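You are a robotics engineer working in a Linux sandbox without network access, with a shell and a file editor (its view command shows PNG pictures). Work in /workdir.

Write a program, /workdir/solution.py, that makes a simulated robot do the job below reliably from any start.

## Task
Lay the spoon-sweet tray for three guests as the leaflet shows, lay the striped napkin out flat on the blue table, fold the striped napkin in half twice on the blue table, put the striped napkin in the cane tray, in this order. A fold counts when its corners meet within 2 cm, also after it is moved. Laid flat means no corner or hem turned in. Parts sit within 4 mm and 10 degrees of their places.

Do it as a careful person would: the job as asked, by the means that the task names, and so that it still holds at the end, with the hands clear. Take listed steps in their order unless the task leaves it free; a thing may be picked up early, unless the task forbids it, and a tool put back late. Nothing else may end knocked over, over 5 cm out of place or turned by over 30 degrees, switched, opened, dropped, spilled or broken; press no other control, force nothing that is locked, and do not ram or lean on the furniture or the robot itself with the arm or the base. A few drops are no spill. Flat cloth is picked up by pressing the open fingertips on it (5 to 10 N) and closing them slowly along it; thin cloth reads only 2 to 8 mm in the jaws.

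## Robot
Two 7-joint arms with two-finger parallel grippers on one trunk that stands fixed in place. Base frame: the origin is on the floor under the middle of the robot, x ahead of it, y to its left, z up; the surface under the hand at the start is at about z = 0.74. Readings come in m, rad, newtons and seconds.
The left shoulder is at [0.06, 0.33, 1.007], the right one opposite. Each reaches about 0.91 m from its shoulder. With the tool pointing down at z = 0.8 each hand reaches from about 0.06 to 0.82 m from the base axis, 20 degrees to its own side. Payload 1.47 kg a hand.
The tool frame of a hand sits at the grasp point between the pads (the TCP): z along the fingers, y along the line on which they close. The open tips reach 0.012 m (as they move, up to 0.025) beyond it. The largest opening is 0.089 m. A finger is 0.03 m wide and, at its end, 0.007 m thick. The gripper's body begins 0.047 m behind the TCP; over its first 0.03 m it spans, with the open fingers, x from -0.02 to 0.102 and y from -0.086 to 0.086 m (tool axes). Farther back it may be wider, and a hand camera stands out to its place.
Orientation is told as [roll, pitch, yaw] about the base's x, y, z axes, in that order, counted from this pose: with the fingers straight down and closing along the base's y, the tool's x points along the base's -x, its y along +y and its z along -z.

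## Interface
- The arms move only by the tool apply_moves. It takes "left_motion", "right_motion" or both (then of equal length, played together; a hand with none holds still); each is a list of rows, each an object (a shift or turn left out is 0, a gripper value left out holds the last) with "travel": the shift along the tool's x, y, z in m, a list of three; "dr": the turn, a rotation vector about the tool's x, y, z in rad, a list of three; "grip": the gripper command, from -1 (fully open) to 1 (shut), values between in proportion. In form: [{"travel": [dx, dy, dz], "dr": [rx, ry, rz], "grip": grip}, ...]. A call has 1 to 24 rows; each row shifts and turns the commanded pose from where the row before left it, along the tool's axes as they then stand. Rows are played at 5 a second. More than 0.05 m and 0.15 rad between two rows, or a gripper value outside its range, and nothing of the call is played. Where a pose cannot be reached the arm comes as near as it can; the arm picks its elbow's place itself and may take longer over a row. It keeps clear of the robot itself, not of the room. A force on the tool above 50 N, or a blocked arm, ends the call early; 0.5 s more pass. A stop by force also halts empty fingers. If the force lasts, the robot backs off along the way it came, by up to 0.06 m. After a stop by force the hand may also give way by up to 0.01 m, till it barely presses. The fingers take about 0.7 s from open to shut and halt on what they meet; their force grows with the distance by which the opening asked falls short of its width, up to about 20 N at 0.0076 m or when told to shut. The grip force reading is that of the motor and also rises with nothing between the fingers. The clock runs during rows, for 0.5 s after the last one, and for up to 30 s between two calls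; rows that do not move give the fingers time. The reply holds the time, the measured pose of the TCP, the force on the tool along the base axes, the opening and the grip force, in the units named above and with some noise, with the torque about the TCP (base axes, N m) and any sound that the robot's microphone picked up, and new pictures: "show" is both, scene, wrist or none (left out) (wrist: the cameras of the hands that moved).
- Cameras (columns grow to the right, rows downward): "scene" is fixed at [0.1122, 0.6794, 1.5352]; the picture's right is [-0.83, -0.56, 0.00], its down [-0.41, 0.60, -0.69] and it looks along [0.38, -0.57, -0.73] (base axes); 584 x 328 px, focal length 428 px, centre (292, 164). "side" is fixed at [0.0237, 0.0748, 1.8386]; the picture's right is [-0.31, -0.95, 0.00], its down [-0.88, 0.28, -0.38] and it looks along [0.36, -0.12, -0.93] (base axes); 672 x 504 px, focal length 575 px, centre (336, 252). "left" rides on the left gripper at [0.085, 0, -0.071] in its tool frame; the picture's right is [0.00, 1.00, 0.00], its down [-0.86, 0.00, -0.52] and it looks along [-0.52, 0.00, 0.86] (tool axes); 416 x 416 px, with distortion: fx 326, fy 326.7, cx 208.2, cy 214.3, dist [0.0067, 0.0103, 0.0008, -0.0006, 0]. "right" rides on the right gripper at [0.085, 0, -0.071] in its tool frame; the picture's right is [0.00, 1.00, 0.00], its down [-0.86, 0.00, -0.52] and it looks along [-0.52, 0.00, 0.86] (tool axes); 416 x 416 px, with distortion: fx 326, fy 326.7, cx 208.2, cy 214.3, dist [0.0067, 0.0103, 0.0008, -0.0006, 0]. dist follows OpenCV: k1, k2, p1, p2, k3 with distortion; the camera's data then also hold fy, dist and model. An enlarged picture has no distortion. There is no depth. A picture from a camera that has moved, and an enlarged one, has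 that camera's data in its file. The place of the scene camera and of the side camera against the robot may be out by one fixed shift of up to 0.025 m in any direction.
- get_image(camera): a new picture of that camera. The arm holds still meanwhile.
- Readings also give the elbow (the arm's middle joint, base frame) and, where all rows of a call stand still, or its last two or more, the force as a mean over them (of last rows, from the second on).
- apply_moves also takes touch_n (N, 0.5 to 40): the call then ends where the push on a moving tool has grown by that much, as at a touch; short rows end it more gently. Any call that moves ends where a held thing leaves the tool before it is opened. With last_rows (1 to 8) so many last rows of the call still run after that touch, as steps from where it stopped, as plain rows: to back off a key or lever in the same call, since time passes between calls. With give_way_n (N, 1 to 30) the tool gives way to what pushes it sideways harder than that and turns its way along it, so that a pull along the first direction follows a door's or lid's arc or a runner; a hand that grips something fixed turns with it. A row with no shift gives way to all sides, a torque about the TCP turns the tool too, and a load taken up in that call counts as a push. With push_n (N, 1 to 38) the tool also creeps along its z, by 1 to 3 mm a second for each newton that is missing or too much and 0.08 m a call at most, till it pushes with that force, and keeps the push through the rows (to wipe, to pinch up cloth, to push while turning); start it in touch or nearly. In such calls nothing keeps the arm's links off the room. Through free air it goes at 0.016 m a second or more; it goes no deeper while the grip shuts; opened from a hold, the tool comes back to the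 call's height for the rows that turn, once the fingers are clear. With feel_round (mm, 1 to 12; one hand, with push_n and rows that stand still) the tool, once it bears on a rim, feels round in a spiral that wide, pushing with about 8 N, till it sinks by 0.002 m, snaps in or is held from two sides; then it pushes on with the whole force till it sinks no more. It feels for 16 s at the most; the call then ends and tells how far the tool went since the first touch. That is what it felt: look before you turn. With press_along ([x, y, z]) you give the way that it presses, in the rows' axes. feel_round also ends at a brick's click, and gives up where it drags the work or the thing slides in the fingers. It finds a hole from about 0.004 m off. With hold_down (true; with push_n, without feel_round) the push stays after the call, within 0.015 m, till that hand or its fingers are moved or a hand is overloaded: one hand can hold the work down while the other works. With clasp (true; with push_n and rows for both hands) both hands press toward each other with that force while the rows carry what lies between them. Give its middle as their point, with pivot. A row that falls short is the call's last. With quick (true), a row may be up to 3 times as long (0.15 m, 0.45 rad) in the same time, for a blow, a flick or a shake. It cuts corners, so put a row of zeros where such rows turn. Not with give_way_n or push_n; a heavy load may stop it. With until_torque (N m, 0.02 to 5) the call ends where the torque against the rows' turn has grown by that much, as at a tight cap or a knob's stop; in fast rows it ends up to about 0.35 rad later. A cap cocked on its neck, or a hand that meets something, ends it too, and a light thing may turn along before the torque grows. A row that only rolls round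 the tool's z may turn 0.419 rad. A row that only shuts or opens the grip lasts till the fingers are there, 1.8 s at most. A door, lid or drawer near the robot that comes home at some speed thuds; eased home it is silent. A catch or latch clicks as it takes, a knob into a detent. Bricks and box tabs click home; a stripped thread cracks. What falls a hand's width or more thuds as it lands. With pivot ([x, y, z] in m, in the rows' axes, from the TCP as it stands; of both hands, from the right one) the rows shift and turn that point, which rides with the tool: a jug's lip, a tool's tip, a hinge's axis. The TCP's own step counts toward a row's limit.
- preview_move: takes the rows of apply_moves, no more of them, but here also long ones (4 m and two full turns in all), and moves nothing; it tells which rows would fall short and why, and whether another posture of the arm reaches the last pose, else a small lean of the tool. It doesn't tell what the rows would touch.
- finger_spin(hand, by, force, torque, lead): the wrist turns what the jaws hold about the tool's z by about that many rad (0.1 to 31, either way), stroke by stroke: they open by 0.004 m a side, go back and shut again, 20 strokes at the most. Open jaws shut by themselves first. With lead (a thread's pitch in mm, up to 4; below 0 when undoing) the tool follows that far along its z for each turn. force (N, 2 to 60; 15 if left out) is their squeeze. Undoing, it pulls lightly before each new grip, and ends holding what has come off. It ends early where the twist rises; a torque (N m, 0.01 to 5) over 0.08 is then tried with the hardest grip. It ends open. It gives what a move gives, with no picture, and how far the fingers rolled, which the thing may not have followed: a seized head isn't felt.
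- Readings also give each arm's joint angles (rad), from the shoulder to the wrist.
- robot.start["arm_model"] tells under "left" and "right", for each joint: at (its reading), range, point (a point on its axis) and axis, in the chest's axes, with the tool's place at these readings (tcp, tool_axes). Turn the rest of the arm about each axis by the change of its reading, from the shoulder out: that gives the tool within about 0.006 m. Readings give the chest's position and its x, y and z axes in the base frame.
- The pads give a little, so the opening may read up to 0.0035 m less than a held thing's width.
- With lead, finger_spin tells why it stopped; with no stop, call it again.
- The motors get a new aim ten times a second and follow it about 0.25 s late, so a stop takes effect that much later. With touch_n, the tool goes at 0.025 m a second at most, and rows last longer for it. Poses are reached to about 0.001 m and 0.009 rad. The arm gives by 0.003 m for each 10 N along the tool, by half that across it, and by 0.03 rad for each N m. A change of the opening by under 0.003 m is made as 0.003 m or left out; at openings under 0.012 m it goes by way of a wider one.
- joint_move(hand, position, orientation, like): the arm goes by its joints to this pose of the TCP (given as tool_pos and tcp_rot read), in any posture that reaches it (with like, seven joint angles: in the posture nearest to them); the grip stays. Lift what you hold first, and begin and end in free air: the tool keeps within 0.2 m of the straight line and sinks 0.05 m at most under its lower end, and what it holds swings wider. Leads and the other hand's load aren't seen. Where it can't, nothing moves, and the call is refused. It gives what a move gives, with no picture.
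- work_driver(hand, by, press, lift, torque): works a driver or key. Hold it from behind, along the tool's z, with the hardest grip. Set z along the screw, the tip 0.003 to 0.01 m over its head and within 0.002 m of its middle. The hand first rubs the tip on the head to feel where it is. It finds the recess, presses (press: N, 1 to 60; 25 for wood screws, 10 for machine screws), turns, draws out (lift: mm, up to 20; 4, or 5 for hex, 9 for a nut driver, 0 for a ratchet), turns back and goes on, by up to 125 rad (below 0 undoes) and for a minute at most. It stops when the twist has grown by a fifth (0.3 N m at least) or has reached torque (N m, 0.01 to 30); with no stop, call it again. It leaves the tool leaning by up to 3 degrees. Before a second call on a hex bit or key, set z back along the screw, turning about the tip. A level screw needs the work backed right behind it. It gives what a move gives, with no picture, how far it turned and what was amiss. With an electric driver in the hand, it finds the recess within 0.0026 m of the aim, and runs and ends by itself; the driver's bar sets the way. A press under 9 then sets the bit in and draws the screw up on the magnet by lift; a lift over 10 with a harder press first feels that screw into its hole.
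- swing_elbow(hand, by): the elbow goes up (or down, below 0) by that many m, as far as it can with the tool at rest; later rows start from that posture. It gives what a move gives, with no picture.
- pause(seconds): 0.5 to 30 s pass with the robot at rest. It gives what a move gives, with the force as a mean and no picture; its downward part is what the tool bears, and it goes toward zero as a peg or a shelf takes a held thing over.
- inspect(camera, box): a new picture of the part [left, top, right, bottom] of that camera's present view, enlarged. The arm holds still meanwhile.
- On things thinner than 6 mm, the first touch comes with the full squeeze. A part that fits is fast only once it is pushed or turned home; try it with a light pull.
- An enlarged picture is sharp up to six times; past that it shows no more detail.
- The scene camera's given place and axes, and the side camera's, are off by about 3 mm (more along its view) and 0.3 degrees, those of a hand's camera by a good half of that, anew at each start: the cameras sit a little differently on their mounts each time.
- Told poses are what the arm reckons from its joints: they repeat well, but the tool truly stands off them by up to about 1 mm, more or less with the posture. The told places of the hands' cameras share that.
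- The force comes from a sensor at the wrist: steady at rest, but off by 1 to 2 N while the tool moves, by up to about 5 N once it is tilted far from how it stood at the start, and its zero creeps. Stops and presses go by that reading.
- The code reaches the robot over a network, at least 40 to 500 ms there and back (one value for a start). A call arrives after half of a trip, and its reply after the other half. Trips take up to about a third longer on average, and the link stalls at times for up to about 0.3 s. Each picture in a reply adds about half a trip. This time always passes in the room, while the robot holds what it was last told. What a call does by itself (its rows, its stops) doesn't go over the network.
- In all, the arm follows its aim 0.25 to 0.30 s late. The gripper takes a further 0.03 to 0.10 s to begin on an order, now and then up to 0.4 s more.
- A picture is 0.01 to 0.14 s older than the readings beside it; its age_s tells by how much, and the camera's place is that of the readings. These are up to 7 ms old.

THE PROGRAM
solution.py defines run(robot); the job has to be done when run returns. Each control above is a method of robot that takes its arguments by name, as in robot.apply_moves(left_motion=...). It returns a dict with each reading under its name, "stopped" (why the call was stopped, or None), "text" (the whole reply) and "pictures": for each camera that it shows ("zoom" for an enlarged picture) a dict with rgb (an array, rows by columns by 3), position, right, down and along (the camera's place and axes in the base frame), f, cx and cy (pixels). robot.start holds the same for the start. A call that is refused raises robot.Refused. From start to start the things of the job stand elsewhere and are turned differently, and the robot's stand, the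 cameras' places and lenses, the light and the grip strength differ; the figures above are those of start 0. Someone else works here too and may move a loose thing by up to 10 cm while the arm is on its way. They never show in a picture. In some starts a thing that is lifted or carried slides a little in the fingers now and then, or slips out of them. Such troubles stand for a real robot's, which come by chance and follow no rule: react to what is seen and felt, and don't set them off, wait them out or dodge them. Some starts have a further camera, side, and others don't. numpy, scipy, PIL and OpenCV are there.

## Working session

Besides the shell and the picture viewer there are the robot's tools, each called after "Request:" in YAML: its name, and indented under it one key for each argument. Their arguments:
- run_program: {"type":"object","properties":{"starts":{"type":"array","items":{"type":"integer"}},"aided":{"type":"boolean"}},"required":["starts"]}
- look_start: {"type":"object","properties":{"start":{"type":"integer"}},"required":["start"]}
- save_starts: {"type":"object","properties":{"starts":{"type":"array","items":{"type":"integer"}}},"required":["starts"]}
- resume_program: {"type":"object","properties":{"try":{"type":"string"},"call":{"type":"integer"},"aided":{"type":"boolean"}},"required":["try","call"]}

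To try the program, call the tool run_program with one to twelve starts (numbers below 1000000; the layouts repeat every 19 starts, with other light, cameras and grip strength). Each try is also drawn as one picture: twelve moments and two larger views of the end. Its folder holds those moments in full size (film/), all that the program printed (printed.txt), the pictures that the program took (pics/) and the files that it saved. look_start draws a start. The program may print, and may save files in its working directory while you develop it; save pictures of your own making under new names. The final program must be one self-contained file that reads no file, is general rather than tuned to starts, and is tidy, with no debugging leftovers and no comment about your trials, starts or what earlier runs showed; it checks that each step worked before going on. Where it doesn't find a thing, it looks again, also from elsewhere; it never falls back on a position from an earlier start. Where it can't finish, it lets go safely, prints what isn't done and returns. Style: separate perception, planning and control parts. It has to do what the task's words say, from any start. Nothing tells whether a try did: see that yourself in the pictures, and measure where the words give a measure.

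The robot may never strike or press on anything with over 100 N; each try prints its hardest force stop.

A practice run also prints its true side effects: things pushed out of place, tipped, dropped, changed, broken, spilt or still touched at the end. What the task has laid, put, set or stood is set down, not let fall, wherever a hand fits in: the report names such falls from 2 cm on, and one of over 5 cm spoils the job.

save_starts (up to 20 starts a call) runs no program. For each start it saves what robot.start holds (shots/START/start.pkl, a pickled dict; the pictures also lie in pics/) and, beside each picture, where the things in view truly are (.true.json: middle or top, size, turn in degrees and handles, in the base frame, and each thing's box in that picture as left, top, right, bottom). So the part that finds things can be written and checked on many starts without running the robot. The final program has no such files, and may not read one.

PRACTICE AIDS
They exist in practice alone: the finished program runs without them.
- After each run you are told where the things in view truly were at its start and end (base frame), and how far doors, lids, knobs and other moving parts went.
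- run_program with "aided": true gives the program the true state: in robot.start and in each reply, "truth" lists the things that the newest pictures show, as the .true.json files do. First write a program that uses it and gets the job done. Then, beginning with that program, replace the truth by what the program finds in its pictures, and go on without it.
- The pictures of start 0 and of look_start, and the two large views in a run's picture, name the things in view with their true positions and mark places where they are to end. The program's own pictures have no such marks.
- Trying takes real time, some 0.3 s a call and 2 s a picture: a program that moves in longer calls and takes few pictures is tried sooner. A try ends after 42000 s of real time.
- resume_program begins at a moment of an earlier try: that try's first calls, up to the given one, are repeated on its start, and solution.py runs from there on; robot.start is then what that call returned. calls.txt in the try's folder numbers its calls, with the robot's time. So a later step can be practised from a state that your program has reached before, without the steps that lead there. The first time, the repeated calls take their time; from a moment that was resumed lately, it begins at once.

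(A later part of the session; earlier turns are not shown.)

View /workdir/v/a.png

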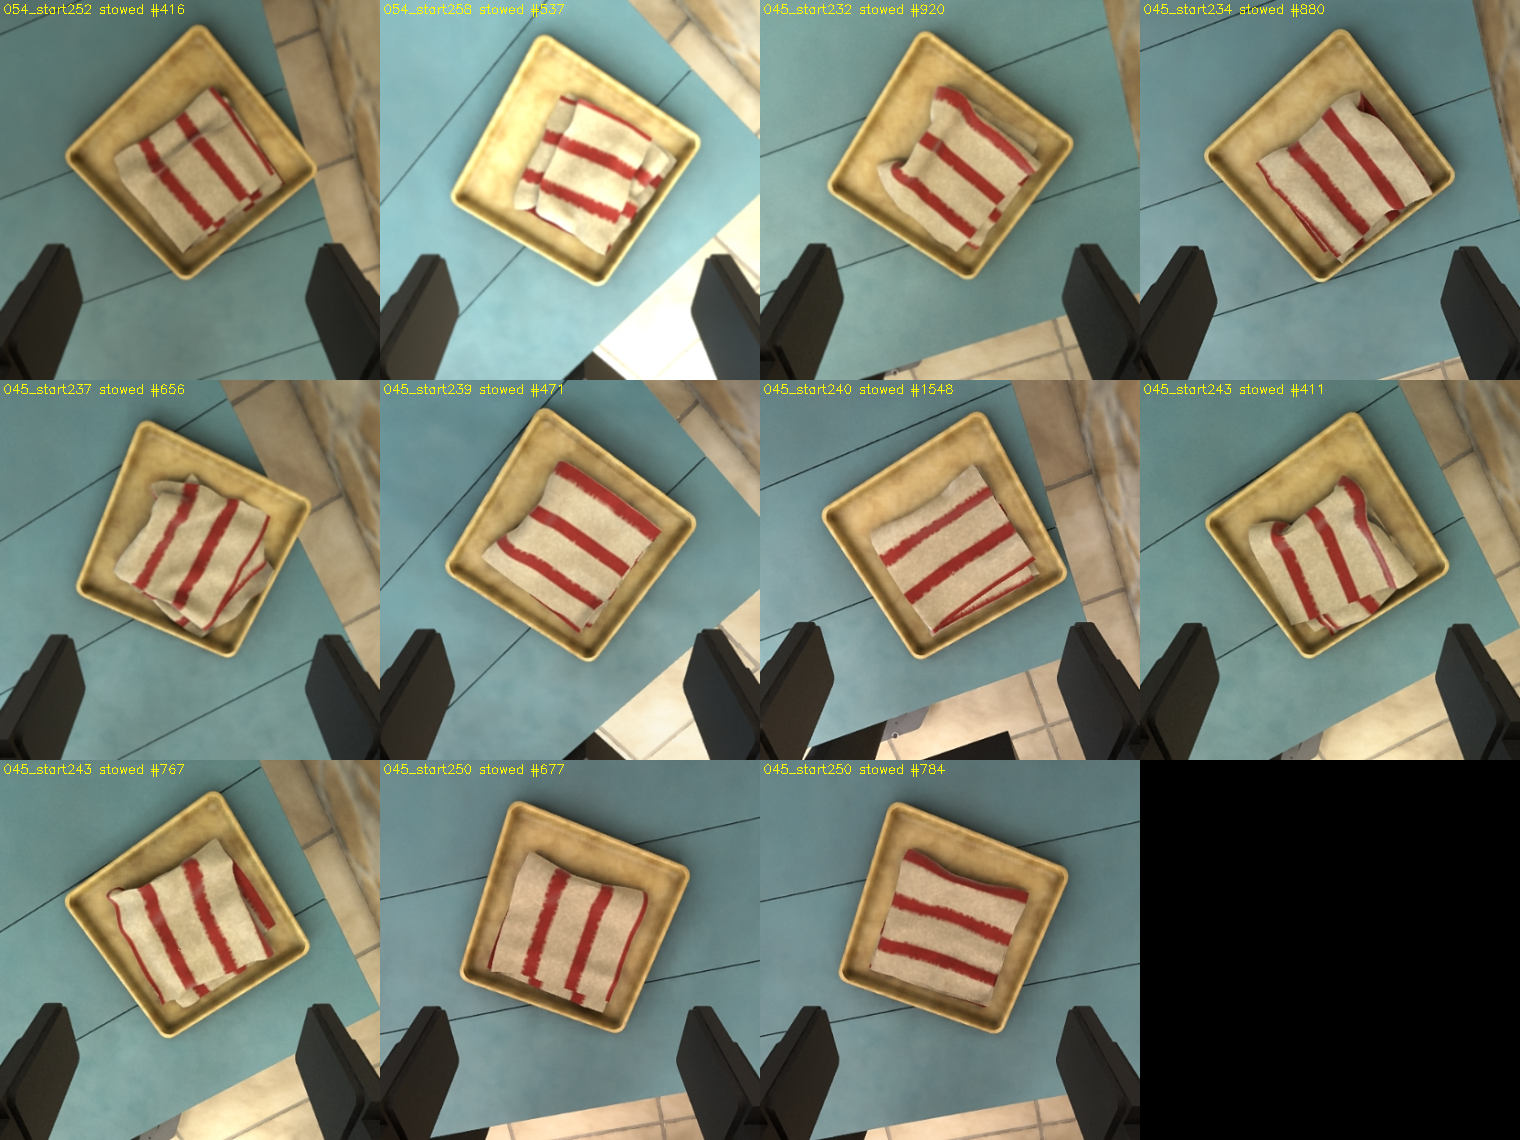

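```bash
cd /workdir; wc -l dev/p*.py dev/x*.py; cat dev/p6_napkin.py
```

```text
   167 dev/p1_geometry.py
   435 dev/p2_perception.py
   148 dev/p2b_napkin.py
   154 dev/p3_planning.py
   425 dev/p3b_napkin.py
   209 dev/p4_control.py
   217 dev/p5_tray.py
   342 dev/p6_napkin.py
    12 dev/p9_run.py
     7 dev/pk.py
    29 dev/x_measure.py
    38 dev/x_survey.py
    52 dev/xa.py
    37 dev/xb.py
    73 dev/xc.py
    22 dev/xd.py
     9 dev/xe.py
    44 dev/xf.py
    18 dev/xg.py
    62 dev/xh.py
    40 dev/xj.py
    65 dev/xlib.py
    43 dev/xlib2.py
    48 dev/xr.py
    23 dev/xs.py
    64 dev/xw.py
  2783 total


OPT = dict(rounds=22, run=0.02, dip=0.008, wipe=5, gap=0.0016, again=False, press=6, pace=0.08, extra=0.008)


class NapkinFolder:
    """Spreads the napkin, folds it twice and lays it in the cane tray."""

    def __init__(self, bench):
        self.bench, self.arms, self.scene = bench, bench.arms, bench.scene
        self.site = self.pivot = self.basket_home = self.spine = self.doubted = None
        self.shunned, self.wiped, self.wavy_hem = [], [], np.zeros(2)
        self.last_share, self.may_turn, self.stalls, self.nearly_flat, self.vain_wipes = None, True, 0, 0, 0

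    def tidy_away(self):
        self.make_room()
        try:
            self.fold_and_stow()
        finally:
            persist("the cane tray is not back in its place", self.slide_basket, self.basket_home)

    def fold_and_stow(self):
        """Goes on from each shape that looks right, and back to spreading from any other."""
        folds = 0
        for _ in range(OPT['rounds']):
            cloth = self.view()
            try:
                if not cloth.lies_folded(folds, 0.002 * (folds == 0 and self.nearly_flat > 12)):
                    folds = 0
                    self.flatten(cloth)
                elif folds < 2:
                    self.fold(cloth, folds)
                    folds += 1
                elif OPT['again']:
                    folds = self.nearly_flat = 0
                    self.stow(cloth)
                    note('ALL DONE')
                    self.fetch(stripes_in(self.find_basket(), self.scene))
                else:
                    return self.stow(cloth)
            except Setback as setback:
                note('SETBACK', setback)
                continue
        raise Trouble("the napkin is not " + ("laid flat and folded", "folded twice", "in the cane tray")[folds])

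    def make_room(self):
        """Chooses where the napkin is to lie, and slides the cane tray away from there for the time being."""
        bench, scene = self.bench, self.scene
        bench.take_turn("right")
        bench.calibrate("right", scene.basket)
        others = [solid for solid in scene.solids() if solid is not scene.basket]
        self.site, self.basket_home = plan_site(scene.table, others), scene.basket.xy.copy()
        note('SITE', self.site.xy, self.site.yaw)
        self.pivot = plan_pivot(self.site, others)
        aside = scene.basket.xy + plan_shift(scene.basket, self.site, self.pivot, scene.table, others)
        persist("the cane tray is in the napkin's way", self.slide_basket, aside)

    def find_basket(self):
        bench, scene = self.bench, self.scene
        bench.take_turn("right")
        bench.travel("right", overview_pose("right", scene.basket.xy, 0.33), MAX_OPENING)
        view = bench.look("right")
        if not scene.refresh(view, scene.basket):
            bench.survey()
            raise Setback("the cane tray is not where it was")
        return view

    def slide_basket(self, goal):
        arms, bench, basket = self.arms, self.bench, self.scene.basket
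        for _ in range(3):
            self.find_basket()
            basket = self.scene.basket
            shift = goal - basket.xy
            if np.linalg.norm(shift) < 0.012:
                return
            grasp = rim_grasp(basket, shift, [solid for solid in self.scene.solids() if solid is not basket])
            bench.travel("right", grasp.at_height(0.08), 0.022)
            arms.go("right", grasp.at_height(0.055))
            if arms.go("right", grasp, touch_n=5) == "done":
                arms.set_opening(["right"], 0.0, rows=4)
                note('RIM', arms.opening("right"), shift)
                if arms.opening("right") > 0.003:
                    arms.go("right", arms.pose("right").moved(shift), speed=0.1)
                    basket.xy = basket.xy + arms.pose("right").xy - grasp.xy
                arms.set_opening(["right"], 0.016)
            arms.go("right", arms.pose("right").at_height(0.09))
        raise Setback("it does not follow the hand")

    def view(self):
        """Looks down on the napkin, from other places again until all of it is in the picture."""
        bench, scene = self.bench, self.scene
        for turn in (0.0, 0.0, 0.7, -0.7, 0.0):
            bench.take_turn("right")
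            bench.travel("right", overview_pose("right", scene.napkin, 0.46, turn), MAX_OPENING)
            self.arms.unwind("right")
            cloth = Cloth([bench.look("right")], Grid.around(scene.napkin, 0.3, 0.001), scene)
            if cloth.found:
                scene.napkin = cloth.centre
            else:
                bench.survey()
            if cloth.whole:
                note('CLOTH', cloth, self.arms.robot.n)
                return cloth
        raise Trouble("the napkin is not to be seen in full")

    def touch_down(self, hand):
        """Lowers the fingertips until they touch close over the table."""
        for _ in range(3):
            self.arms.go(hand, self.arms.pose(hand).at_height(0.015), speed=0.02, touch_n=2)
            if self.arms.pose(hand).height < TIP_LENGTH + 0.007:
                break

    def work_jaws(self, shifts, opening, push, rows):
        """Opens or shuts jaws that press on the table, while the hands shift over it."""
        arms = self.arms
        for hand in shifts:
            self.touch_down(hand)
        ramps = {hand: np.linspace(grip_command(arms.opening(hand)), grip_command(opening), rows + 1)[1:] for hand in shifts}
        steps = {hand: [*(shift @ arms.pose(hand).R[:2, :2] / rows).tolist(), 0.0] for hand, shift in shifts.items()}
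        arms.play({hand: [STILL] * int(push / 5 + 1) + [{"grip": float(grip), "travel": steps[hand]} for grip in ramp]
                   for hand, ramp in ramps.items()}, push_n=push)

    def come_over(self, cloth, poses, opening):
        """Brings the hands close over poses on the cloth, if it still lies as it was seen."""
        hands = sorted(poses, reverse=True)
        for hand in hands:
            self.bench.travel(hand, poses[hand].at_height(0.13 if reach_margin(hand, poses[hand]) > 0.02 else 0.075), opening)
        if cloth and not cloth.same_as(self.doubted) and not cloth.agrees_with(self.bench.look(hands[0]), self.scene):
            self.doubted = cloth
            raise Setback("it was moved")
        self.doubted = None
        self.arms.follow({hand: [poses[hand].at_height(0.042)] for hand in hands}, speed=0.12)

    def pinch_up(self, cloth, carry, thickness=0.0006):
        """Pinches the cloth where a carry begins."""
        arms, hands, style = self.arms, list(carry.pinches), next(iter(carry.pinches.values())).style
        self.come_over(cloth, {hand: carry.start_pose(hand) for hand in hands}, style.opening)
        self.work_jaws({hand: pinch.shift for hand, pinch in carry.pinches.items()}, 0.0, style.push, round(style.opening / 0.005))
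        if arms.readings["stopped"]:
            arms.set_opening(hands, 0.0, rows=3, push_n=style.push)
        note('PINCH', *['%s%.1f' % (hand[0], 1000 * arms.opening(hand)) for hand in hands], carry.margin, style)
        if min(arms.opening(hand) for hand in hands) < thickness:
            self.undo_pinches(carry)
            raise Setback("the jaws missed it")

    def undo_pinches(self, carry, wider=0.0):
        """Opens the jaws on the table, so that the cloth between the fingers lies flat again."""
        opening = next(iter(carry.pinches.values())).style.opening
        shifts = {hand: -turn2(self.arms.pose(hand).yaw - carry.start_pose(hand).yaw) @ pinch.shift * (1 + wider / opening)
                  for hand, pinch in carry.pinches.items()}
        self.work_jaws(shifts, opening + wider, 3, 7)
        self.rise(shifts)

    def rise(self, hands):
        self.arms.follow({hand: [self.arms.pose(hand).moved(up=0.07)] for hand in hands}, speed=0.15)

    def trace(self, carry, lines, speed=0.15):
        """Takes the hands along lines, also on from where a call ended early."""
        ways = carry.poses(lines)
        lead = next(iter(ways))
        while ways[lead]:
            outcome = self.arms.follow(ways, speed)
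            if outcome in ("done", "blocked"):
                break
            note('TRACE', outcome)
            nearest = np.argmin([dist(pose.p, self.arms.pose(lead).p) for pose in ways[lead]])
            ways = {hand: way[max(nearest, 1):] for hand, way in ways.items()}

    def stretch(self, carry):
        """Draws the hands apart until the hem between them is taut, and gives the span at which it just is not."""
        arms = self.arms
        arms.follow(carry.poses(carry.down[:1]), speed=0.012, touch_n=2)
        tips = [arms.pose(hand).p + TIP_LENGTH * arms.pose(hand).R[:, 2] for hand in HANDS]
        taut = (arms.force("right") - arms.force("left")) @ unit(tips[0] - tips[1]) / 2
        note('SPAN', carry.up[-1].span, dist(*tips), taut)
        return dist(*tips) - 0.003 - 0.001 * np.clip(taut, 0, 10)

    def flatten(self, cloth):
        """Wipes over a flaw in a napkin that is nearly flat, for as long as that helps. A flaw that outlasts
        wiping and spreading is tucked under, so the napkin is turned over. Any other napkin is spread."""
        flaw, solids = cloth.flaw(), self.scene.solids()
        if cloth.share > 0.94 and cloth.has_size(0, slack=0.012) and DEEPEST_FLAWS[0] <= flaw.depth < 0.04:
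            self.nearly_flat += 1
            wipe = plan_wipe(flaw, solids)
            if wipe.margin > 0 and all(dist(flaw.xy, old.xy) > 0.04 or flaw.depth < old.depth - 0.0025 for old in self.wiped):
                return self.wipe(cloth, flaw, wipe)
            self.vain_wipes += 1
            flip = self.vain_wipes > (flaw.depth < 0.011) and plan_flip(cloth, flaw, self.site, solids)
            if flip and flip.margin > -0.002:
                return self.flip(cloth, flip)
        self.spread(cloth)

    def flip(self, cloth, carry):
        """Lays the napkin with its free hem upside down, for the next spreading to take it by that hem."""
        note('FLIP', carry.down[-1], carry.margin)
        self.pinch_up(cloth, carry)
        self.trace(carry, carry.up + carry.down)
        self.undo_pinches(carry)
        self.scene.napkin, self.shunned, self.wiped = self.site.xy, [carry.down[2].end(hand) for hand in HANDS], []
        self.last_share, self.vain_wipes, self.may_turn = 0.4, 0, False

    def wipe(self, cloth, flaw, wipe):
        arms, hand = self.arms, wipe.hand
        note('WIPE', hand, flaw, wipe.margin)
        self.bench.take_turn(hand)
        self.come_over(cloth, {hand: wipe.poses[0]}, WIPE_OPENINGS[0])
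        self.touch_down(hand)
        rows = [dict(row_between(a, b), grip=grip_command(opening))
                for a, b, opening in zip(wipe.poses, wipe.poses[1:], WIPE_OPENINGS[1:])]
        arms.play({hand: [STILL] * 4 + rows}, push_n=OPT['wipe'])
        self.rise([hand])
        self.wiped.append(flaw)

    def turn(self, cloth, angle):
        """Turns the napkin on the table, and gives the way it lies then."""
        arms, stroke = self.arms, plan_turning(cloth.centre, angle, self.site, self.pivot, self.scene.solids())
        note('TURN', stroke.hand, angle, stroke.margin)
        if stroke.margin < 0:
            return cloth
        self.bench.take_turn(stroke.hand)
        self.come_over(cloth, {stroke.hand: stroke.poses[0]}, PRESS_OPENING)
        self.touch_down(stroke.hand)
        arms.play({stroke.hand: [STILL] * 3}, push_n=OPT['press'])
        height = arms.pose(stroke.hand).height
        arms.go(stroke.hand, *(pose.at_height(height) for pose in stroke.poses[1:]), speed=OPT['pace'], push_n=OPT['press'])
        self.rise([stroke.hand])
        self.shunned = [self.site.xy + turn2(angle) @ (spot - cloth.centre) for spot in self.shunned]
        self.scene.napkin = self.site.xy
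        return self.view()

    def spread(self, cloth):
        """Lays the napkin out by two of its tips, or else by one. Where that brings no gain, the pinch is varied."""
        first = self.last_share is None
        self.shunned, self.wiped = self.shunned + [flaw.xy for flaw in self.wiped[-1:]], []
        self.stalls = 0 if first or cloth.share > min(self.last_share + 0.06, 0.85) else self.stalls + 1
        self.last_share = cloth.share
        style, carry = OTHER_STYLES[(self.stalls - 1) % len(OTHER_STYLES)] if self.stalls else PLAIN, None
        if not first and self.stalls % 4 != 3:
            carry, turn = choose_spreading(cloth, self.shunned, style, self.site, self.scene.solids())
            turning = turn and (not carry or self.may_turn and cloth.share < 0.94)
            self.may_turn = not turning
            if turning:
                cloth = self.turn(cloth, turn)
                carry, _ = choose_spreading(cloth, self.shunned, style, self.site, self.scene.solids())
        if carry:
            self.pinch_up(cloth, carry)
            self.shunned, self.wavy_hem = [carry.down[-1].end(hand) for hand in HANDS], unit(carry.down[-1].middle - self.site.xy)
            self.trace(carry, carry.up, 0.18)
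            span = self.stretch(carry)
            self.trace(carry, [replace(line, span=span) for line in carry.down])
        else:
            tip = max(cloth.tips(), key=lambda tip: min(tip.turn, 1.0) + 2 * tip.likeness * (not first) - 8 * dist(tip.xy, (0.2, 0.0)))
            carry = plan_tug(cloth, tip, style, 0.3 if self.stalls > 1 or cloth.share < 0.3 else 0.0, self.site, self.scene.solids())
            note('TUG', tip, carry.down[0], carry.margin)
            self.pinch_up(cloth, carry)
            self.shunned = []
            self.trace(carry, carry.up + carry.down, 0.15)
        self.undo_pinches(carry, OPT['extra'])
        self.scene.napkin = self.site.xy

    def fold(self, cloth, folds):
        carry = plan_fold(cloth, folds, self.wavy_hem, self.site, self.scene.table, self.scene.solids())
        if not carry or carry.margin < -0.008:
            self.spread(cloth)
            raise Setback("it lies out of reach")
        note('FOLD', carry.up[0], carry.down[-1], carry.margin)
        (self.crease if folds else self.pinch_up)(cloth, carry)
        self.trace(carry, carry.up + carry.down, 0.12)
        self.release(carry)

    def crease(self, cloth, carry):
        """A pinch on the table is sure of both layers only at the first fold's spine. So one hand raises a ridge
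        there and nips it along to the open side, and then both hands clamp the ends of that ridge."""
        arms, style = self.arms, FOLD_STYLES[1]
        hand, nips = plan_nips(carry, self.spine)
        other, held = HANDS[hand == "left"], []
        self.bench.take_turn(hand)
        self.come_over(cloth, {hand: nips[0]}, style.opening)
        self.work_jaws({hand: np.zeros(2)}, 0.0, style.push, 9)
        arms.go(hand, nips[0], speed=0.03)
        for nip in nips[1:]:
            held.append(arms.opening(hand))
            if held[-1] < 0.0012:
                self.work_jaws({hand: np.zeros(2)}, style.opening, 3, 6)
                self.rise([hand])
                raise Setback("the jaws missed it")
            arms.set_opening([hand], NIP_OPENING)
            arms.go(hand, nip, speed=0.08)
            if nip is not nips[-1]:
                arms.set_opening([hand], 0.0, rows=5)
        arms.go(hand, carry.start_pose(hand).at_height(NIP_HEIGHT), speed=0.08)
        self.bench.travel(other, carry.start_pose(other).at_height(0.1), NIP_OPENING)
        arms.go(other, carry.start_pose(other).at_height(NIP_HEIGHT), speed=0.08)
        arms.set_opening(HANDS, 0.0, rows=6)
        note('PINCH', *['%s%.1f' % (h[0], 1000 * arms.opening(h)) for h in HANDS], carry.margin, style, 'NIPS', hand, dist(arms.pose(hand).xy, nips[-1].xy) < 0.03, np.array(held) * 1000)
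        if min(map(arms.opening, HANDS)) < 0.0012:
            self.undo_pinches(carry)
            raise Setback("the jaws missed it")

    def release(self, carry):
        """Draws the leaning fingers off the spine of a fold."""
        arms = self.arms
        arms.set_opening(HANDS, 0.012 + max(map(arms.opening, HANDS)), rows=3)
        arms.follow({hand: [pose.at(pose.p - 0.035 * pose.R[:, 2]), pose.at(pose.p - 0.05 * pose.R[:, 2] + 0.06 * UP)]
                     for hand, pose in zip(HANDS, map(arms.pose, HANDS))}, speed=0.1)
        arms.set_opening(HANDS, 0.04)
        self.spine = bearing(carry.down[-1].middle - carry.down[0].middle)
        self.scene.napkin = carry.down[-1].middle - 0.05 * heading(self.spine)
        self.shunned, self.wiped, self.wavy_hem, self.last_share, self.vain_wipes = [], [], np.zeros(2), 1.0, 0

    def stow(self, cloth):
        scene = self.scene

        def planned():
            return plan_stowing(cloth, self.spine, scene.basket, [solid for solid in scene.solids() if solid is not scene.basket])

        self.find_basket()
        carry = planned()
        note('STOW', carry.down[-1], carry.margin)
        self.pinch_up(cloth, carry, 0.003)
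        self.trace(carry, carry.up, 0.1)
        before = scene.basket.xy
        hanging = Thing(Kind("napkin", (0.03, 0.07), 0.0, 0.1), carry.up[-1].middle, carry.up[-1].yaw, 0.04)
        scene.refresh(self.bench.look("right"), scene.basket, [hanging], least_shift=0.012)
        if dist(before, scene.basket.xy) > 0:
            carry = planned()
            self.trace(carry, carry.up[-1:], 0.1)
        self.trace(carry, carry.down, 0.1)
        self.undo_pinches(carry)
        stripes = stripes_in(self.find_basket(), scene)
        note('SNAP stowed', self.arms.robot.n, stripes and (stripes.kind.half, scene.basket.inward(stripes.xy)))
        if not lies_stowed(stripes, scene.basket):
            self.fetch(stripes)
            raise Setback("it does not lie folded in the cane tray")

    def fetch(self, stripes):
        """Takes the napkin back to its site, if it lies on the cane tray."""
        if stripes:
            carry = plan_fetching(stripes, self.scene.basket, self.site, self.scene.solids())
            self.pinch_up(None, carry)
            self.trace(carry, carry.up + carry.down)
            self.undo_pinches(carry)
```

```bash
cd /workdir; cat dev/p3b_napkin.py
```

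```text
FINGERTIP = patch(np.linspace(-0.014, 0.014, 15), np.linspace(0.0005, 0.0065, 4))
STOW_OPENING = 0.06
PRESS_OPENING = 0.07
WIPE_OPENINGS = np.linspace(0.01, 0.066, 12)
TIP_LENGTH = 0.025


@dataclass
class Style:
    """A way to pinch: a light push well inside the edge takes the top layer alone, a firm one takes all.
    `cover` is the share of each fingertip that lies on the cloth; `turn` turns the jaws from across a hem to along it."""
    opening: float
    push: float
    cover: float = 1.0
    inset: float = 0.0
    turn: float = 0.0


PLAIN = Style(0.038, 6, 0.55)
OTHER_STYLES = [Style(0.038, 3, inset=0.004), Style(0.038, 4, 0.5, turn=np.pi / 2), PLAIN,
                Style(0.044, 3, inset=0.025), Style(0.05, 7, inset=0.012)]
FOLD_STYLES = [Style(0.037, 7, inset=0.008), Style(0.044, 8, inset=0.008)]
NIP_OPENING = 0.04
NIP_HEIGHT = TIP_LENGTH + 0.004


def plan_site(table, solids):
    """Where the napkin can lie flat with room round it and in reach of both hands."""
    ground, grid = Grid((0.05, -0.75), (0.95, 0.55), 0.002), Grid((0.3, -0.5), (0.7, 0.3), 0.004)
    free = 0.01 - table.gap(ground.xy)
    for solid in solids:
        free = np.minimum(free, solid.gap(ground.xy) - 0.2 * np.clip(solid.lift + solid.kind.height - 0.04, 0, 0.12))
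    steps, best = np.linspace(-0.5, 0.5, 14) * NAPKIN_SIDE, None
    for yaw in np.arange(-0.4, 0.7, 0.05):
        site = Thing(NAPKIN, np.zeros(2), yaw)
        room = ground.read(free, grid.xy[:, :, None] + site.outward(patch(steps, steps))).min(-1)
        reach = np.ones(grid.shape)
        for hand, end in itertools.product(HANDS, (-1, 1)):
            out = np.linalg.norm(grid.xy + site.outward((end * 0.13, SIDE[hand] * 0.12)) - SHOULDER[hand][:2], axis=-1)
            reach = np.minimum(reach, np.minimum(0.70 - out, out - 0.24))
        merit = np.minimum(room, 0.03) + 0.05 * room + 0.2 * np.minimum(reach, 0.1) + np.minimum(reach, 0.02) - 0.02 * abs(yaw)
        cell = np.unravel_index(merit.argmax(), grid.shape)
        if best is None or merit[cell] > best[0]:
            best = merit[cell], Thing(NAPKIN, grid.xy[cell], yaw)
    return best[1]


def overview_pose(hand, spot, distance, turn=0.0):
    """A pose that looks straight down on a spot, or at a slant where that is out of reach."""
    yaw = bearing(spot - SHOULDER[hand][:2]) + np.pi + turn
    poses = [viewing_pose(lifted(spot, 0), distance, yaw, slant, 0.1) for slant in (0.1, 0.0, 0.2, -0.1, 0.3, -0.2, -0.35)]
    return max(poses, key=lambda pose: min(reach_margin(hand, pose), 0.02))


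def plan_pivot(site, solids):
    """The spot near the site where the napkin has room to turn round."""
    spots = site.xy + patch(*[np.arange(-0.08, 0.081, 0.004)] * 2)
    room = np.min([solid.gap(spots) for solid in solids], 0) - NAPKIN_SIDE / np.sqrt(2)
    return spots[(np.minimum(room, 0.012) - 0.1 * np.linalg.norm(spots - site.xy, axis=1)).argmax()]


def plan_shift(basket, site, pivot, table, solids):
    """The shortest way to slide the cane tray well clear of where the napkin is to lie and to turn."""
    shifts = [length * heading(angle) for length in np.arange(0, 0.3, 0.01) for angle in np.arange(-2.4, 0.0, 0.15)]

    def room(shift):
        halfway, end = (Thing(BASKET, basket.xy + part * shift, basket.yaw) for part in (0.5, 1.0))
        edge = np.vstack([halfway.corners(), end.corners()])
        return min(site.gap(end.corners()).min() - 0.08, end.gap(pivot) - NAPKIN_SIDE / np.sqrt(2) - 0.02,
                   2 * (0.03 - table.gap(edge).max()), 0.66 - dist(end.xy, SHOULDER["right"][:2]),
                   *(solid.gap(edge).min() - 0.01 for solid in solids), 0.0)

    return max(shifts, key=room)


def rim_grasp(basket, shift, solids):
    """The pose with the jaws astride a wall of the cane tray that is best in reach before and after a shift."""
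    def merit(pose):
        ends = [pose, pose.moved(shift)]
        return (min(*(reach_margin("right", end) for end in ends), 0.04) - 0.03 * abs(unit(pose.xy - basket.xy) @ turn2(np.pi / 2) @ unit(shift))
                + min(clearance(ends, hand_points(0.03), solids).min(), 0.02))

    return max((Pose(lifted(basket.xy + 0.092 * heading(wall), 0.037), wall + turn)
                for wall in basket.yaw + np.arange(4) * np.pi / 2 for turn in (-np.pi / 2, np.pi / 2)), key=merit)


def fingertips_at(hand, xy, height, yaw, lean):
    """The pose with the shut fingertips at a point, leaning along the arm as far as its reach asks for."""
    out, best = unit(xy - SHOULDER[hand][:2]), None
    for extra in sorted(np.linspace(-0.7, 0.7, 15), key=abs) if height > 0.03 else (0.0,):
        pose = Pose([0, 0, 0], yaw, lean + extra * out)
        pose = pose.at(lifted(xy, height) - TIP_LENGTH * pose.R[:, 2])
        margin = reach_margin(hand, pose)
        if best is None or margin > best[0]:
            best = margin, pose
        if margin > 0.012:
            break
    return best[1]


@dataclass
class Line:
    """The level line between the hands' fingertips. Its yaw is the way ahead, with the left hand on the left;
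    `tilt` leans the fingers that way, and `splay` toward each other. A line without span is one hand's place."""
    middle: np.ndarray
    yaw: float
    span: float
    height: float = 0.0
    tilt: float = 0.0
    splay: float = 0.0

    @staticmethod
    def between(left, right):
        return Line((left + right) / 2, bearing(left - right) - np.pi / 2, dist(left, right))

    def end(self, hand):
        return self.middle + SIDE[hand] * self.span / 2 * heading(self.yaw + np.pi / 2)

    def moved(self, ahead, height, tilt=0.0):
        return replace(self, middle=self.middle + ahead * heading(self.yaw), height=height, tilt=tilt)

    def lean(self, hand):
        return turn2(self.yaw) @ (self.tilt, -SIDE[hand] * self.splay)

    def pose(self, hand, turn):
        return fingertips_at(hand, self.end(hand), self.height, self.yaw + turn, self.lean(hand))


def hoist(first, last):
    """Lines that lead from the table up to where the cloth hangs, rising before they go across."""
    return [replace(first, middle=first.middle + (last.middle - first.middle) * t ** 1.5, yaw=first.yaw + (last.yaw - first.yaw) * t ** 1.5,
                    height=first.height + (last.height - first.height) * np.sin(t * np.pi / 2))
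            for t in np.linspace(0, 1, 7)[1:]]


def touching_down(last, way, length, run, dip=0.008):
    """The two lines between which hanging cloth first touches the table, while it is already on its way."""
    lower = last.moved(-way * (length - dip + run - 0.007), length - dip)
    return [lower.moved(-way * 2.3 * (dip + 0.014), length + 0.014), lower]


def drape(last, way, length, run, dip=0.008):
    """Lines along which cloth of a length, hanging from the hands, is drawn onto the table in the way ahead (1)
    or back (-1), and is drawn on by `run` to straighten it."""
    return touching_down(last, way, length, run, dip) + [
        last.moved(-way * 0.035, 0.035, last.tilt), last.moved(0, last.height + 0.012, last.tilt), last]


@dataclass
class Pinch:
    """Where open jaws press on the cloth, and how the hand moves while they shut."""
    xy: np.ndarray
    closing: np.ndarray
    style: Style
    shift: np.ndarray = (0.0, 0.0)
    lean: np.ndarray = (0.0, 0.0)

    def pose(self, hand):
        return fingertips_at(hand, self.xy, 0.0, bearing(self.closing) + np.pi / 2, np.array(self.lean))


def pinch_near(cloth, xy, closing, style):
    """The spot nearest to a point at which both open fingertips lie on the cloth."""
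    spots = xy + patch(*[np.arange(-0.07, 0.07, 0.0015)] * 2)
    axes = np.array([turn2(np.pi / 2) @ closing, closing])
    tips = [spots[:, None] + side * (FINGERTIP + (0, style.opening / 2)) @ axes for side in (-1, 1)]
    covered = np.min([(cloth.grid.read(cloth.inside, tip) > style.inset).mean(1) for tip in tips], 0)
    return spots[(np.linalg.norm(spots - xy, axis=1) + np.maximum(style.cover - covered, 0)).argmin()]


@dataclass
class Carry:
    """Cloth is pinched, taken up along some lines and laid down along others; `turns` are the tools' yaws on a line."""
    pinches: dict
    turns: dict
    up: list
    down: list
    margin: float

    def start_pose(self, hand):
        return self.pinches[hand].pose(hand)

    def poses(self, lines):
        return {hand: [line.pose(hand, turn) for line in lines] for hand, turn in self.turns.items()}


def plan_carry(pinches, first, up, down, solids):
    """Turns each tool the way round that leaves the most room to its joints, to the things about and to the other arm."""
    options, best = {hand: [] for hand in pinches}, None
    for (hand, pinch), sign in itertools.product(pinches.items(), (1, -1)):
        pinch = replace(pinch, closing=sign * pinch.closing)
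        turn = bearing(pinch.closing) + np.pi / 2 - first.yaw
        poses = [pinch.pose(hand)] + [line.pose(hand, turn) for line in up + down]
        twists = np.array([arm_posture(hand, pose)[2] for pose in poses])
        swept = poses[:1] + [a.mix(b, t) for a, b in zip(poses, poses[1:]) for t in np.arange(1, 0, -0.03 / max(dist(a.p, b.p), 0.03))]
        margin = min(*(reach_margin(hand, pose) for pose in poses), 2 - np.abs(np.diff(twists)).max(initial=0),
                     clearance(swept, hand_points(pinch.style.opening), solids).min() + 0.005)
        options[hand].append((pinch, turn, poses, margin, np.abs(twists - np.pi).max()))
    for choice in itertools.product(*options.values()):
        chosen, turns, tracks, margins, twists = zip(*choice)
        apart = [arms_apart(dict(zip(pinches, poses))) - 0.004 for poses in zip(*tracks) if len(poses) == 2]
        margin = min([*margins, *apart])
        merit = min(margin, 0.015) - 0.001 * sum(twists)
        if best is None or merit > best[0]:
            best = merit, Carry(dict(zip(pinches, chosen)), dict(zip(pinches, turns)), up, down, margin)
    return best[1]


def plan_tug(cloth, tip, style, hanging, site, solids):
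    """One hand draws a tip of the napkin across its site: low over the table, or with a length of it hanging."""
    across = turn2(np.pi / 2) @ tip.outward
    pinch, carries = Pinch(pinch_near(cloth, tip.xy, across, replace(style, cover=style.cover ** 2)), across, style), []
    first = Line(pinch.xy, bearing(tip.outward), 0.0)
    for swing, radius in itertools.product((1.1, 1.4, 0.7, 1.8, 0.0, -0.7, -1.4, -1.8, 2.4, -2.4), (0.14, 0.1)):
        last = Line(site.xy + radius * heading(first.yaw + swing), first.yaw + (1 if hanging else 0.6) * swing, 0.0, 0.006)
        down = drape(last, 1, hanging, 0.0) if hanging else [replace(last, height=0.025), last]
        up = hoist(first, down[0]) if hanging else [replace(first, height=0.025)]
        carries.append(plan_carry({"right": pinch}, first, up, down, solids))
        if carries[-1].margin > 0.008:
            break
    return max(carries, key=lambda carry: carry.margin)


def hem_pinches(cloth, hem, style):
    """Pinches that plough up the ends of a hem, the line that the hands then hold,
    the way ahead (1) or back (-1) that leads out of the napkin, and how much of it will hang."""
    way, pinches = -np.sign((cloth.centre - hem.middle) @ heading(hem.yaw)), {}
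    for hand in HANDS:
        inward = -way * heading(hem.yaw + way * SIDE[hand] * style.turn)
        pinches[hand] = Pinch(pinch_near(cloth, hem.end(hand), inward, style), inward, style, inward * style.opening / 2)
    first = Line.between(*(pinches[hand].xy + pinches[hand].shift for hand in HANDS))
    return pinches, first, way, NAPKIN_SIDE - style.opening * np.cos(style.turn) - style.inset - 0.005


def plan_spreading(cloth, left, right, style, site, solids):
    """Both hands take two tips, let the napkin hang from them, and draw it onto its site."""
    (pinches, first, way, hanging), carries = hem_pinches(cloth, Line.between(left.xy, right.xy), style), []
    for run, aside in ((0.04, 0.0), (0.02, 0.0), (0.0, 0.0), (0.0, 0.025)):
        last = Line(site.outward((way * (hanging - NAPKIN_SIDE / 2), aside)), first.yaw + wrap(site.yaw - first.yaw), first.span, 0.004)
        down = drape(last, way, hanging, run)
        widest = [replace(line, span=NAPKIN_SIDE + 0.006) for line in down]
        carries.append(plan_carry(pinches, first, hoist(first, down[0]), widest, solids))
        if carries[-1].margin > 0.008:
            break
    return max(carries, key=lambda carry: carry.margin)


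@dataclass
class Stroke:
    """The poses through which one hand goes while its fingertips press on the napkin."""
    hand: str
    poses: list
    margin: float


def plan_wipe(flaw, solids):
    """As the jaws open, one finger keeps pressing on its spot and the other skims outward over a flaw."""
    anchor, wipes = lifted(flaw.xy - max(0.073, 2 * flaw.depth + 0.025) * flaw.outward, 0.001), []
    for hand, side in itertools.product(HANDS[::-1], (1, -1)):
        poses = []
        for opening in WIPE_OPENINGS:
            lean = flaw.outward * np.arcsin(OPT['gap'] / (opening + 0.007))
            pose = Pose([0, 0, 0], bearing(side * flaw.outward) - np.pi / 2, lean)
            poses.append(pose.at(anchor - pose.R @ (0.0, -side * (opening / 2 + 0.007), tip_length(opening))))
        margin = min(*(room_alone(hand, pose.moved(up=up)) for pose in poses[::len(poses) - 1] for up in (0.0, 0.05)),
                     *(clearance([pose], hand_points(opening), solids)[0] for pose, opening in zip(poses, WIPE_OPENINGS)))
        wipes.append(Stroke(hand, poses, margin))
    return max(wipes, key=lambda wipe: min(wipe.margin, 0.01))


def plan_turning(middle, turn, site, pivot, solids):
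    """Open jaws press on the napkin's middle, turn it where there is room, and slide it onto its site."""
    stops, strokes = [(middle, 0.0), *((pivot, turn * t) for t in np.linspace(0, 1, 8)), (site.xy, turn)], []
    for hand, yaw in itertools.product(HANDS[::-1], np.arange(8) * np.pi / 4):
        poses = [Pose(lifted(xy, tip_length(PRESS_OPENING)), yaw + turned) for xy, turned in stops]
        twists = np.array([arm_posture(hand, pose)[2] for pose in poses])
        strokes.append(Stroke(hand, poses, min(*(room_alone(hand, pose) for pose in poses), 2 - np.abs(np.diff(twists)).max(),
                                               clearance(poses, hand_points(PRESS_OPENING), solids).min())))
    return max(strokes, key=lambda stroke: min(stroke.margin, 0.02))


def edge_merit(cloth, a, b):
    """How likely two tips are the ends of one of the napkin's hems."""
    length, ahead = dist(a.xy, b.xy), turn2(np.pi / 2) @ unit(b.xy - a.xy)
    across = (cloth.outline - a.xy) @ ahead
    beyond = min(across.max(), -across.min())
    if length < 0.12:
        return -np.inf
    return (sum(tip.likeness + 0.5 * min(tip.turn, 1.4) for tip in (a, b)) - 25 * beyond
            - (20 if cloth.share > 0.8 else 6) * max(NAPKIN_SIDE - 0.005 - length, 0) - 30 * max(length - NAPKIN_SIDE - 0.012, 0))


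def choose_spreading(cloth, shunned, style, site, solids):
    """The carry by the likeliest hem that both hands reach, rather one that ends at none of the shunned spots,
    and the turn of the napkin that would bring a much better hem to the front."""
    def merit(pair):
        return edge_merit(cloth, *pair) - 0.3 * sum(dist(tip.xy, spot) < 0.07 for spot in shunned for tip in pair)

    pairs = sorted((pair for pair in itertools.permutations(cloth.tips(), 2) if merit(pair) > -0.5), key=merit, reverse=True)
    if not pairs:
        return None, 0.0
    best = Line.between(*(tip.xy for tip in pairs[0]))
    turn = wrap(site.yaw - best.yaw - np.pi * ((cloth.centre - best.middle) @ heading(best.yaw) < 0)) if cloth.share > 0.7 else 0.0
    for left, right in pairs:
        if abs(wrap(Line.between(left.xy, right.xy).yaw - site.yaw)) < 2.1:
            carry = plan_spreading(cloth, left, right, style, site, solids)
            note('EDGE', left, right, merit((left, right)), carry.margin, 'best', merit(pairs[0]))
            if carry.margin > -0.002:
                return carry, turn * (merit(pairs[0]) > merit((left, right)) + 0.25)
    return None, turn


def plan_flip(cloth, flaw, site, solids):
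    """Both hands let the napkin hang by a hem far from a flaw, lay its lower part down on its face,
    and the rest back over that."""
    corners, carries = cloth.corners(), []
    hems = [Line.between(corners[k], corners[k - step]) for k in range(4) for step in (1, 3)]
    for hem, shift in itertools.product(hems, patch((0.0, -0.04, 0.04), (0.02, -0.01))):
        if dist(hem.middle, flaw.xy) > 0.22 and abs(wrap(hem.yaw - site.yaw)) < 2.2:
            pinches, first, way, hanging = hem_pinches(cloth, replace(hem, span=hem.span - 0.008), PLAIN)
            middle, upper = Line(site.outward(shift), first.yaw + wrap(site.yaw - first.yaw), first.span), hanging - 0.17
            turning = middle.moved(-way * 0.115, upper + 0.004)
            down = touching_down(turning.moved(-way * upper, 0), -way, hanging, 0.04) + [
                turning, middle.moved(-way * 0.03, 0.03), middle.moved(0, 0.018), middle.moved(0, 0.008)]
            carries.append(plan_carry(pinches, first, hoist(first, down[0]), down, solids))
            if carries[-1].margin > 0.006:
                break
    return max(carries, key=lambda carry: carry.margin, default=None)


def fold_pinches(line, style):
    return {hand: Pinch(line.end(hand), heading(line.yaw), style, lean=line.lean(hand)) for hand in HANDS}


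def held_line(line, style):
    """The stretch of a middle line that the fingertips hold; over a short one the hands lean apart."""
    return replace(line, span=line.span - 2 * style.inset, splay=0.06 * (line.span < 0.75 * NAPKIN_SIDE))


def middle_lines(cloth):
    """The lines that the napkin can be folded along, each both ways round, with the length of the halves."""
    corners = cloth.frame()
    middles = (corners + np.roll(corners, -1, 0)) / 2
    lines = [(Line.between(middles[k], middles[k - 2]), dist(middles[k - 1], middles[k - 3]) / 2) for k in range(4)]
    return [(line, length) for line, length in lines if line.span < 2.4 * length]


def pinch_margin(line, style, solids):
    return plan_carry(fold_pinches(line, style), line, [replace(line, height=0.12)], [], solids).margin


def plan_fold(cloth, folds, wavy_hem, site, table, solids):
    """Both hands pinch up the ends of a middle line, let the halves hang together, and draw them onto the table:
    on the left of the site, where both hands reach, and turned so that they can take the next middle line.
    A hem that pinches have left wavy is rather laid on top, since it would curl up inside the fold."""
    style, options, best = FOLD_STYLES[folds], [], None
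    for line, length in middle_lines(cloth):
        first = held_line(line, style)
        if abs(wrap(first.yaw - site.yaw)) < 2.2 and pinch_margin(first, style, solids) > -0.005:
            options += [(first, length, *choice) for choice in itertools.product(
                np.linspace(-1.75, 1.75, 15), (-1, 1), patch((0.0, 0.04, -0.04), (0.06, 0.1, 0.02)), (1.0, 0.7))]

    def cost(first, length, swing, way, shift, part):
        return abs(swing) + 8 * (1 - part) + 10 * dist(shift, (0, 0.06)) + 2 * way * wavy_hem @ heading(first.yaw)

    for first, length, swing, way, shift, part in sorted(options, key=lambda option: cost(*option)):
        half = Thing(Kind("napkin", (length / 2, first.span / 2 + style.inset), 0.0, 0.0), site.outward(shift), first.yaw + swing)
        ground = np.vstack([half.corners(), half.corners() - way * (OPT['run'] + OPT['dip']) * np.append(heading(half.yaw), 0)])
        margin = min(-table.gap(half.corners()).max() - 0.005, *(solid.gap(ground).min() - 0.01 for solid in solids))
        if best and margin < min(best.margin, 0.01):
            continue
        if folds == 0:
            lines = [held_line(Line(half.xy, half.yaw + turn, length), FOLD_STYLES[1]) for turn in (-np.pi / 2, np.pi / 2)]
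            margin = min(margin, max(pinch_margin(line, FOLD_STYLES[1], solids) for line in lines) - 0.003)
        if best and margin < min(best.margin, 0.01):
            continue
        hanging = length - style.opening / 2
        last = Line(half.outward((way * (hanging - length / 2), 0)), half.yaw, first.span - 0.003, 0.008, -way * 0.5 * part, first.splay)
        down, raised = drape(last, way, hanging, OPT["run"], OPT["dip"]), replace(first, height=hanging + 0.026)
        up = [raised] + hoist(raised, replace(down[0], height=raised.height))[1::2]
        carry = plan_carry(fold_pinches(first, style), first, up, down[1:], solids)
        carry.margin = min(carry.margin, margin)
        if best is None or carry.margin > best.margin:
            best = carry
        if best.margin > 0.008:
            break
    return best


def plan_nips(carry, spine):
    """The hand that best reaches all of a middle line, and its poses along that line from the first fold's spine on."""
    ends = sorted((pinch.xy for pinch in carry.pinches.values()), key=lambda xy: -xy @ heading(spine))
    nips = {hand: [replace(pinch, xy=xy).pose(hand).at_height(NIP_HEIGHT) for xy in np.linspace(0.95 * ends[0] + 0.05 * ends[1], ends[1], 5)]
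            for hand, pinch in carry.pinches.items()}
    return max(nips.items(), key=lambda item: min(0.02, *(room_alone(item[0], pose) for pose in item[1]))
               - 0.01 * dist(item[1][-1].xy, carry.start_pose(item[0]).xy))


def plan_stowing(cloth, spine, basket, solids):
    """One hand ploughs up the middle of the last fold's spine, which lies in a known way from the napkin's middle,
    and draws the napkin into the cane tray."""
    box = cloth.box()
    yaw = spine + wrap(box.yaw - spine, np.pi / 2)
    ahead, hanging, carries = heading(yaw), NAPKIN_SIDE / 2 + 0.003 - STOW_OPENING, []
    hem = (cloth.outline - box.xy) @ np.array([ahead, heading(yaw + np.pi / 2)]).T
    edge = box.xy + hem[np.abs(hem[:, 1]) < 0.015, 0].max() * ahead
    pinch = Pinch(edge + (0.003 - STOW_OPENING / 2) * ahead, -ahead, Style(STOW_OPENING, 8), -ahead * STOW_OPENING / 2)
    first = Line(pinch.xy + pinch.shift, yaw, 0.0)
    for turn in sorted(wrap(basket.yaw - yaw, np.pi / 2) + np.arange(-2, 3) * np.pi / 2, key=abs):
        last = Line(basket.xy + (hanging - NAPKIN_SIDE / 4 + 0.008) * heading(yaw + turn), yaw + turn, 0.0, 0.01)
        down = drape(last, 1, hanging + 0.005, 0.02)
        up = [replace(first, height=0.05), replace(first, height=0.14), replace(down[0], height=0.14)]
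        carries.append(plan_carry({"right": pinch}, first, up, down, solids))
    return max(carries, key=lambda carry: min(carry.margin, 0.01))


def plan_fetching(stripes, basket, site, solids):
    """One hand lifts the napkin out of the cane tray by any part, and draws it onto its site."""
    xy = basket.outward(np.clip(basket.inward(stripes.xy), -0.04, 0.04))
    first = Line(xy, bearing(site.xy - xy), 0.0)
    down = drape(Line(site.xy + 0.08 * heading(first.yaw), first.yaw, 0.0, 0.006), 1, 0.18, 0.0)
    pinch = Pinch(xy, heading(basket.yaw), Style(0.05, 10))
    return plan_carry({"right": pinch}, first, [replace(first, height=0.25)], down, [solid for solid in solids if solid is not basket])
```

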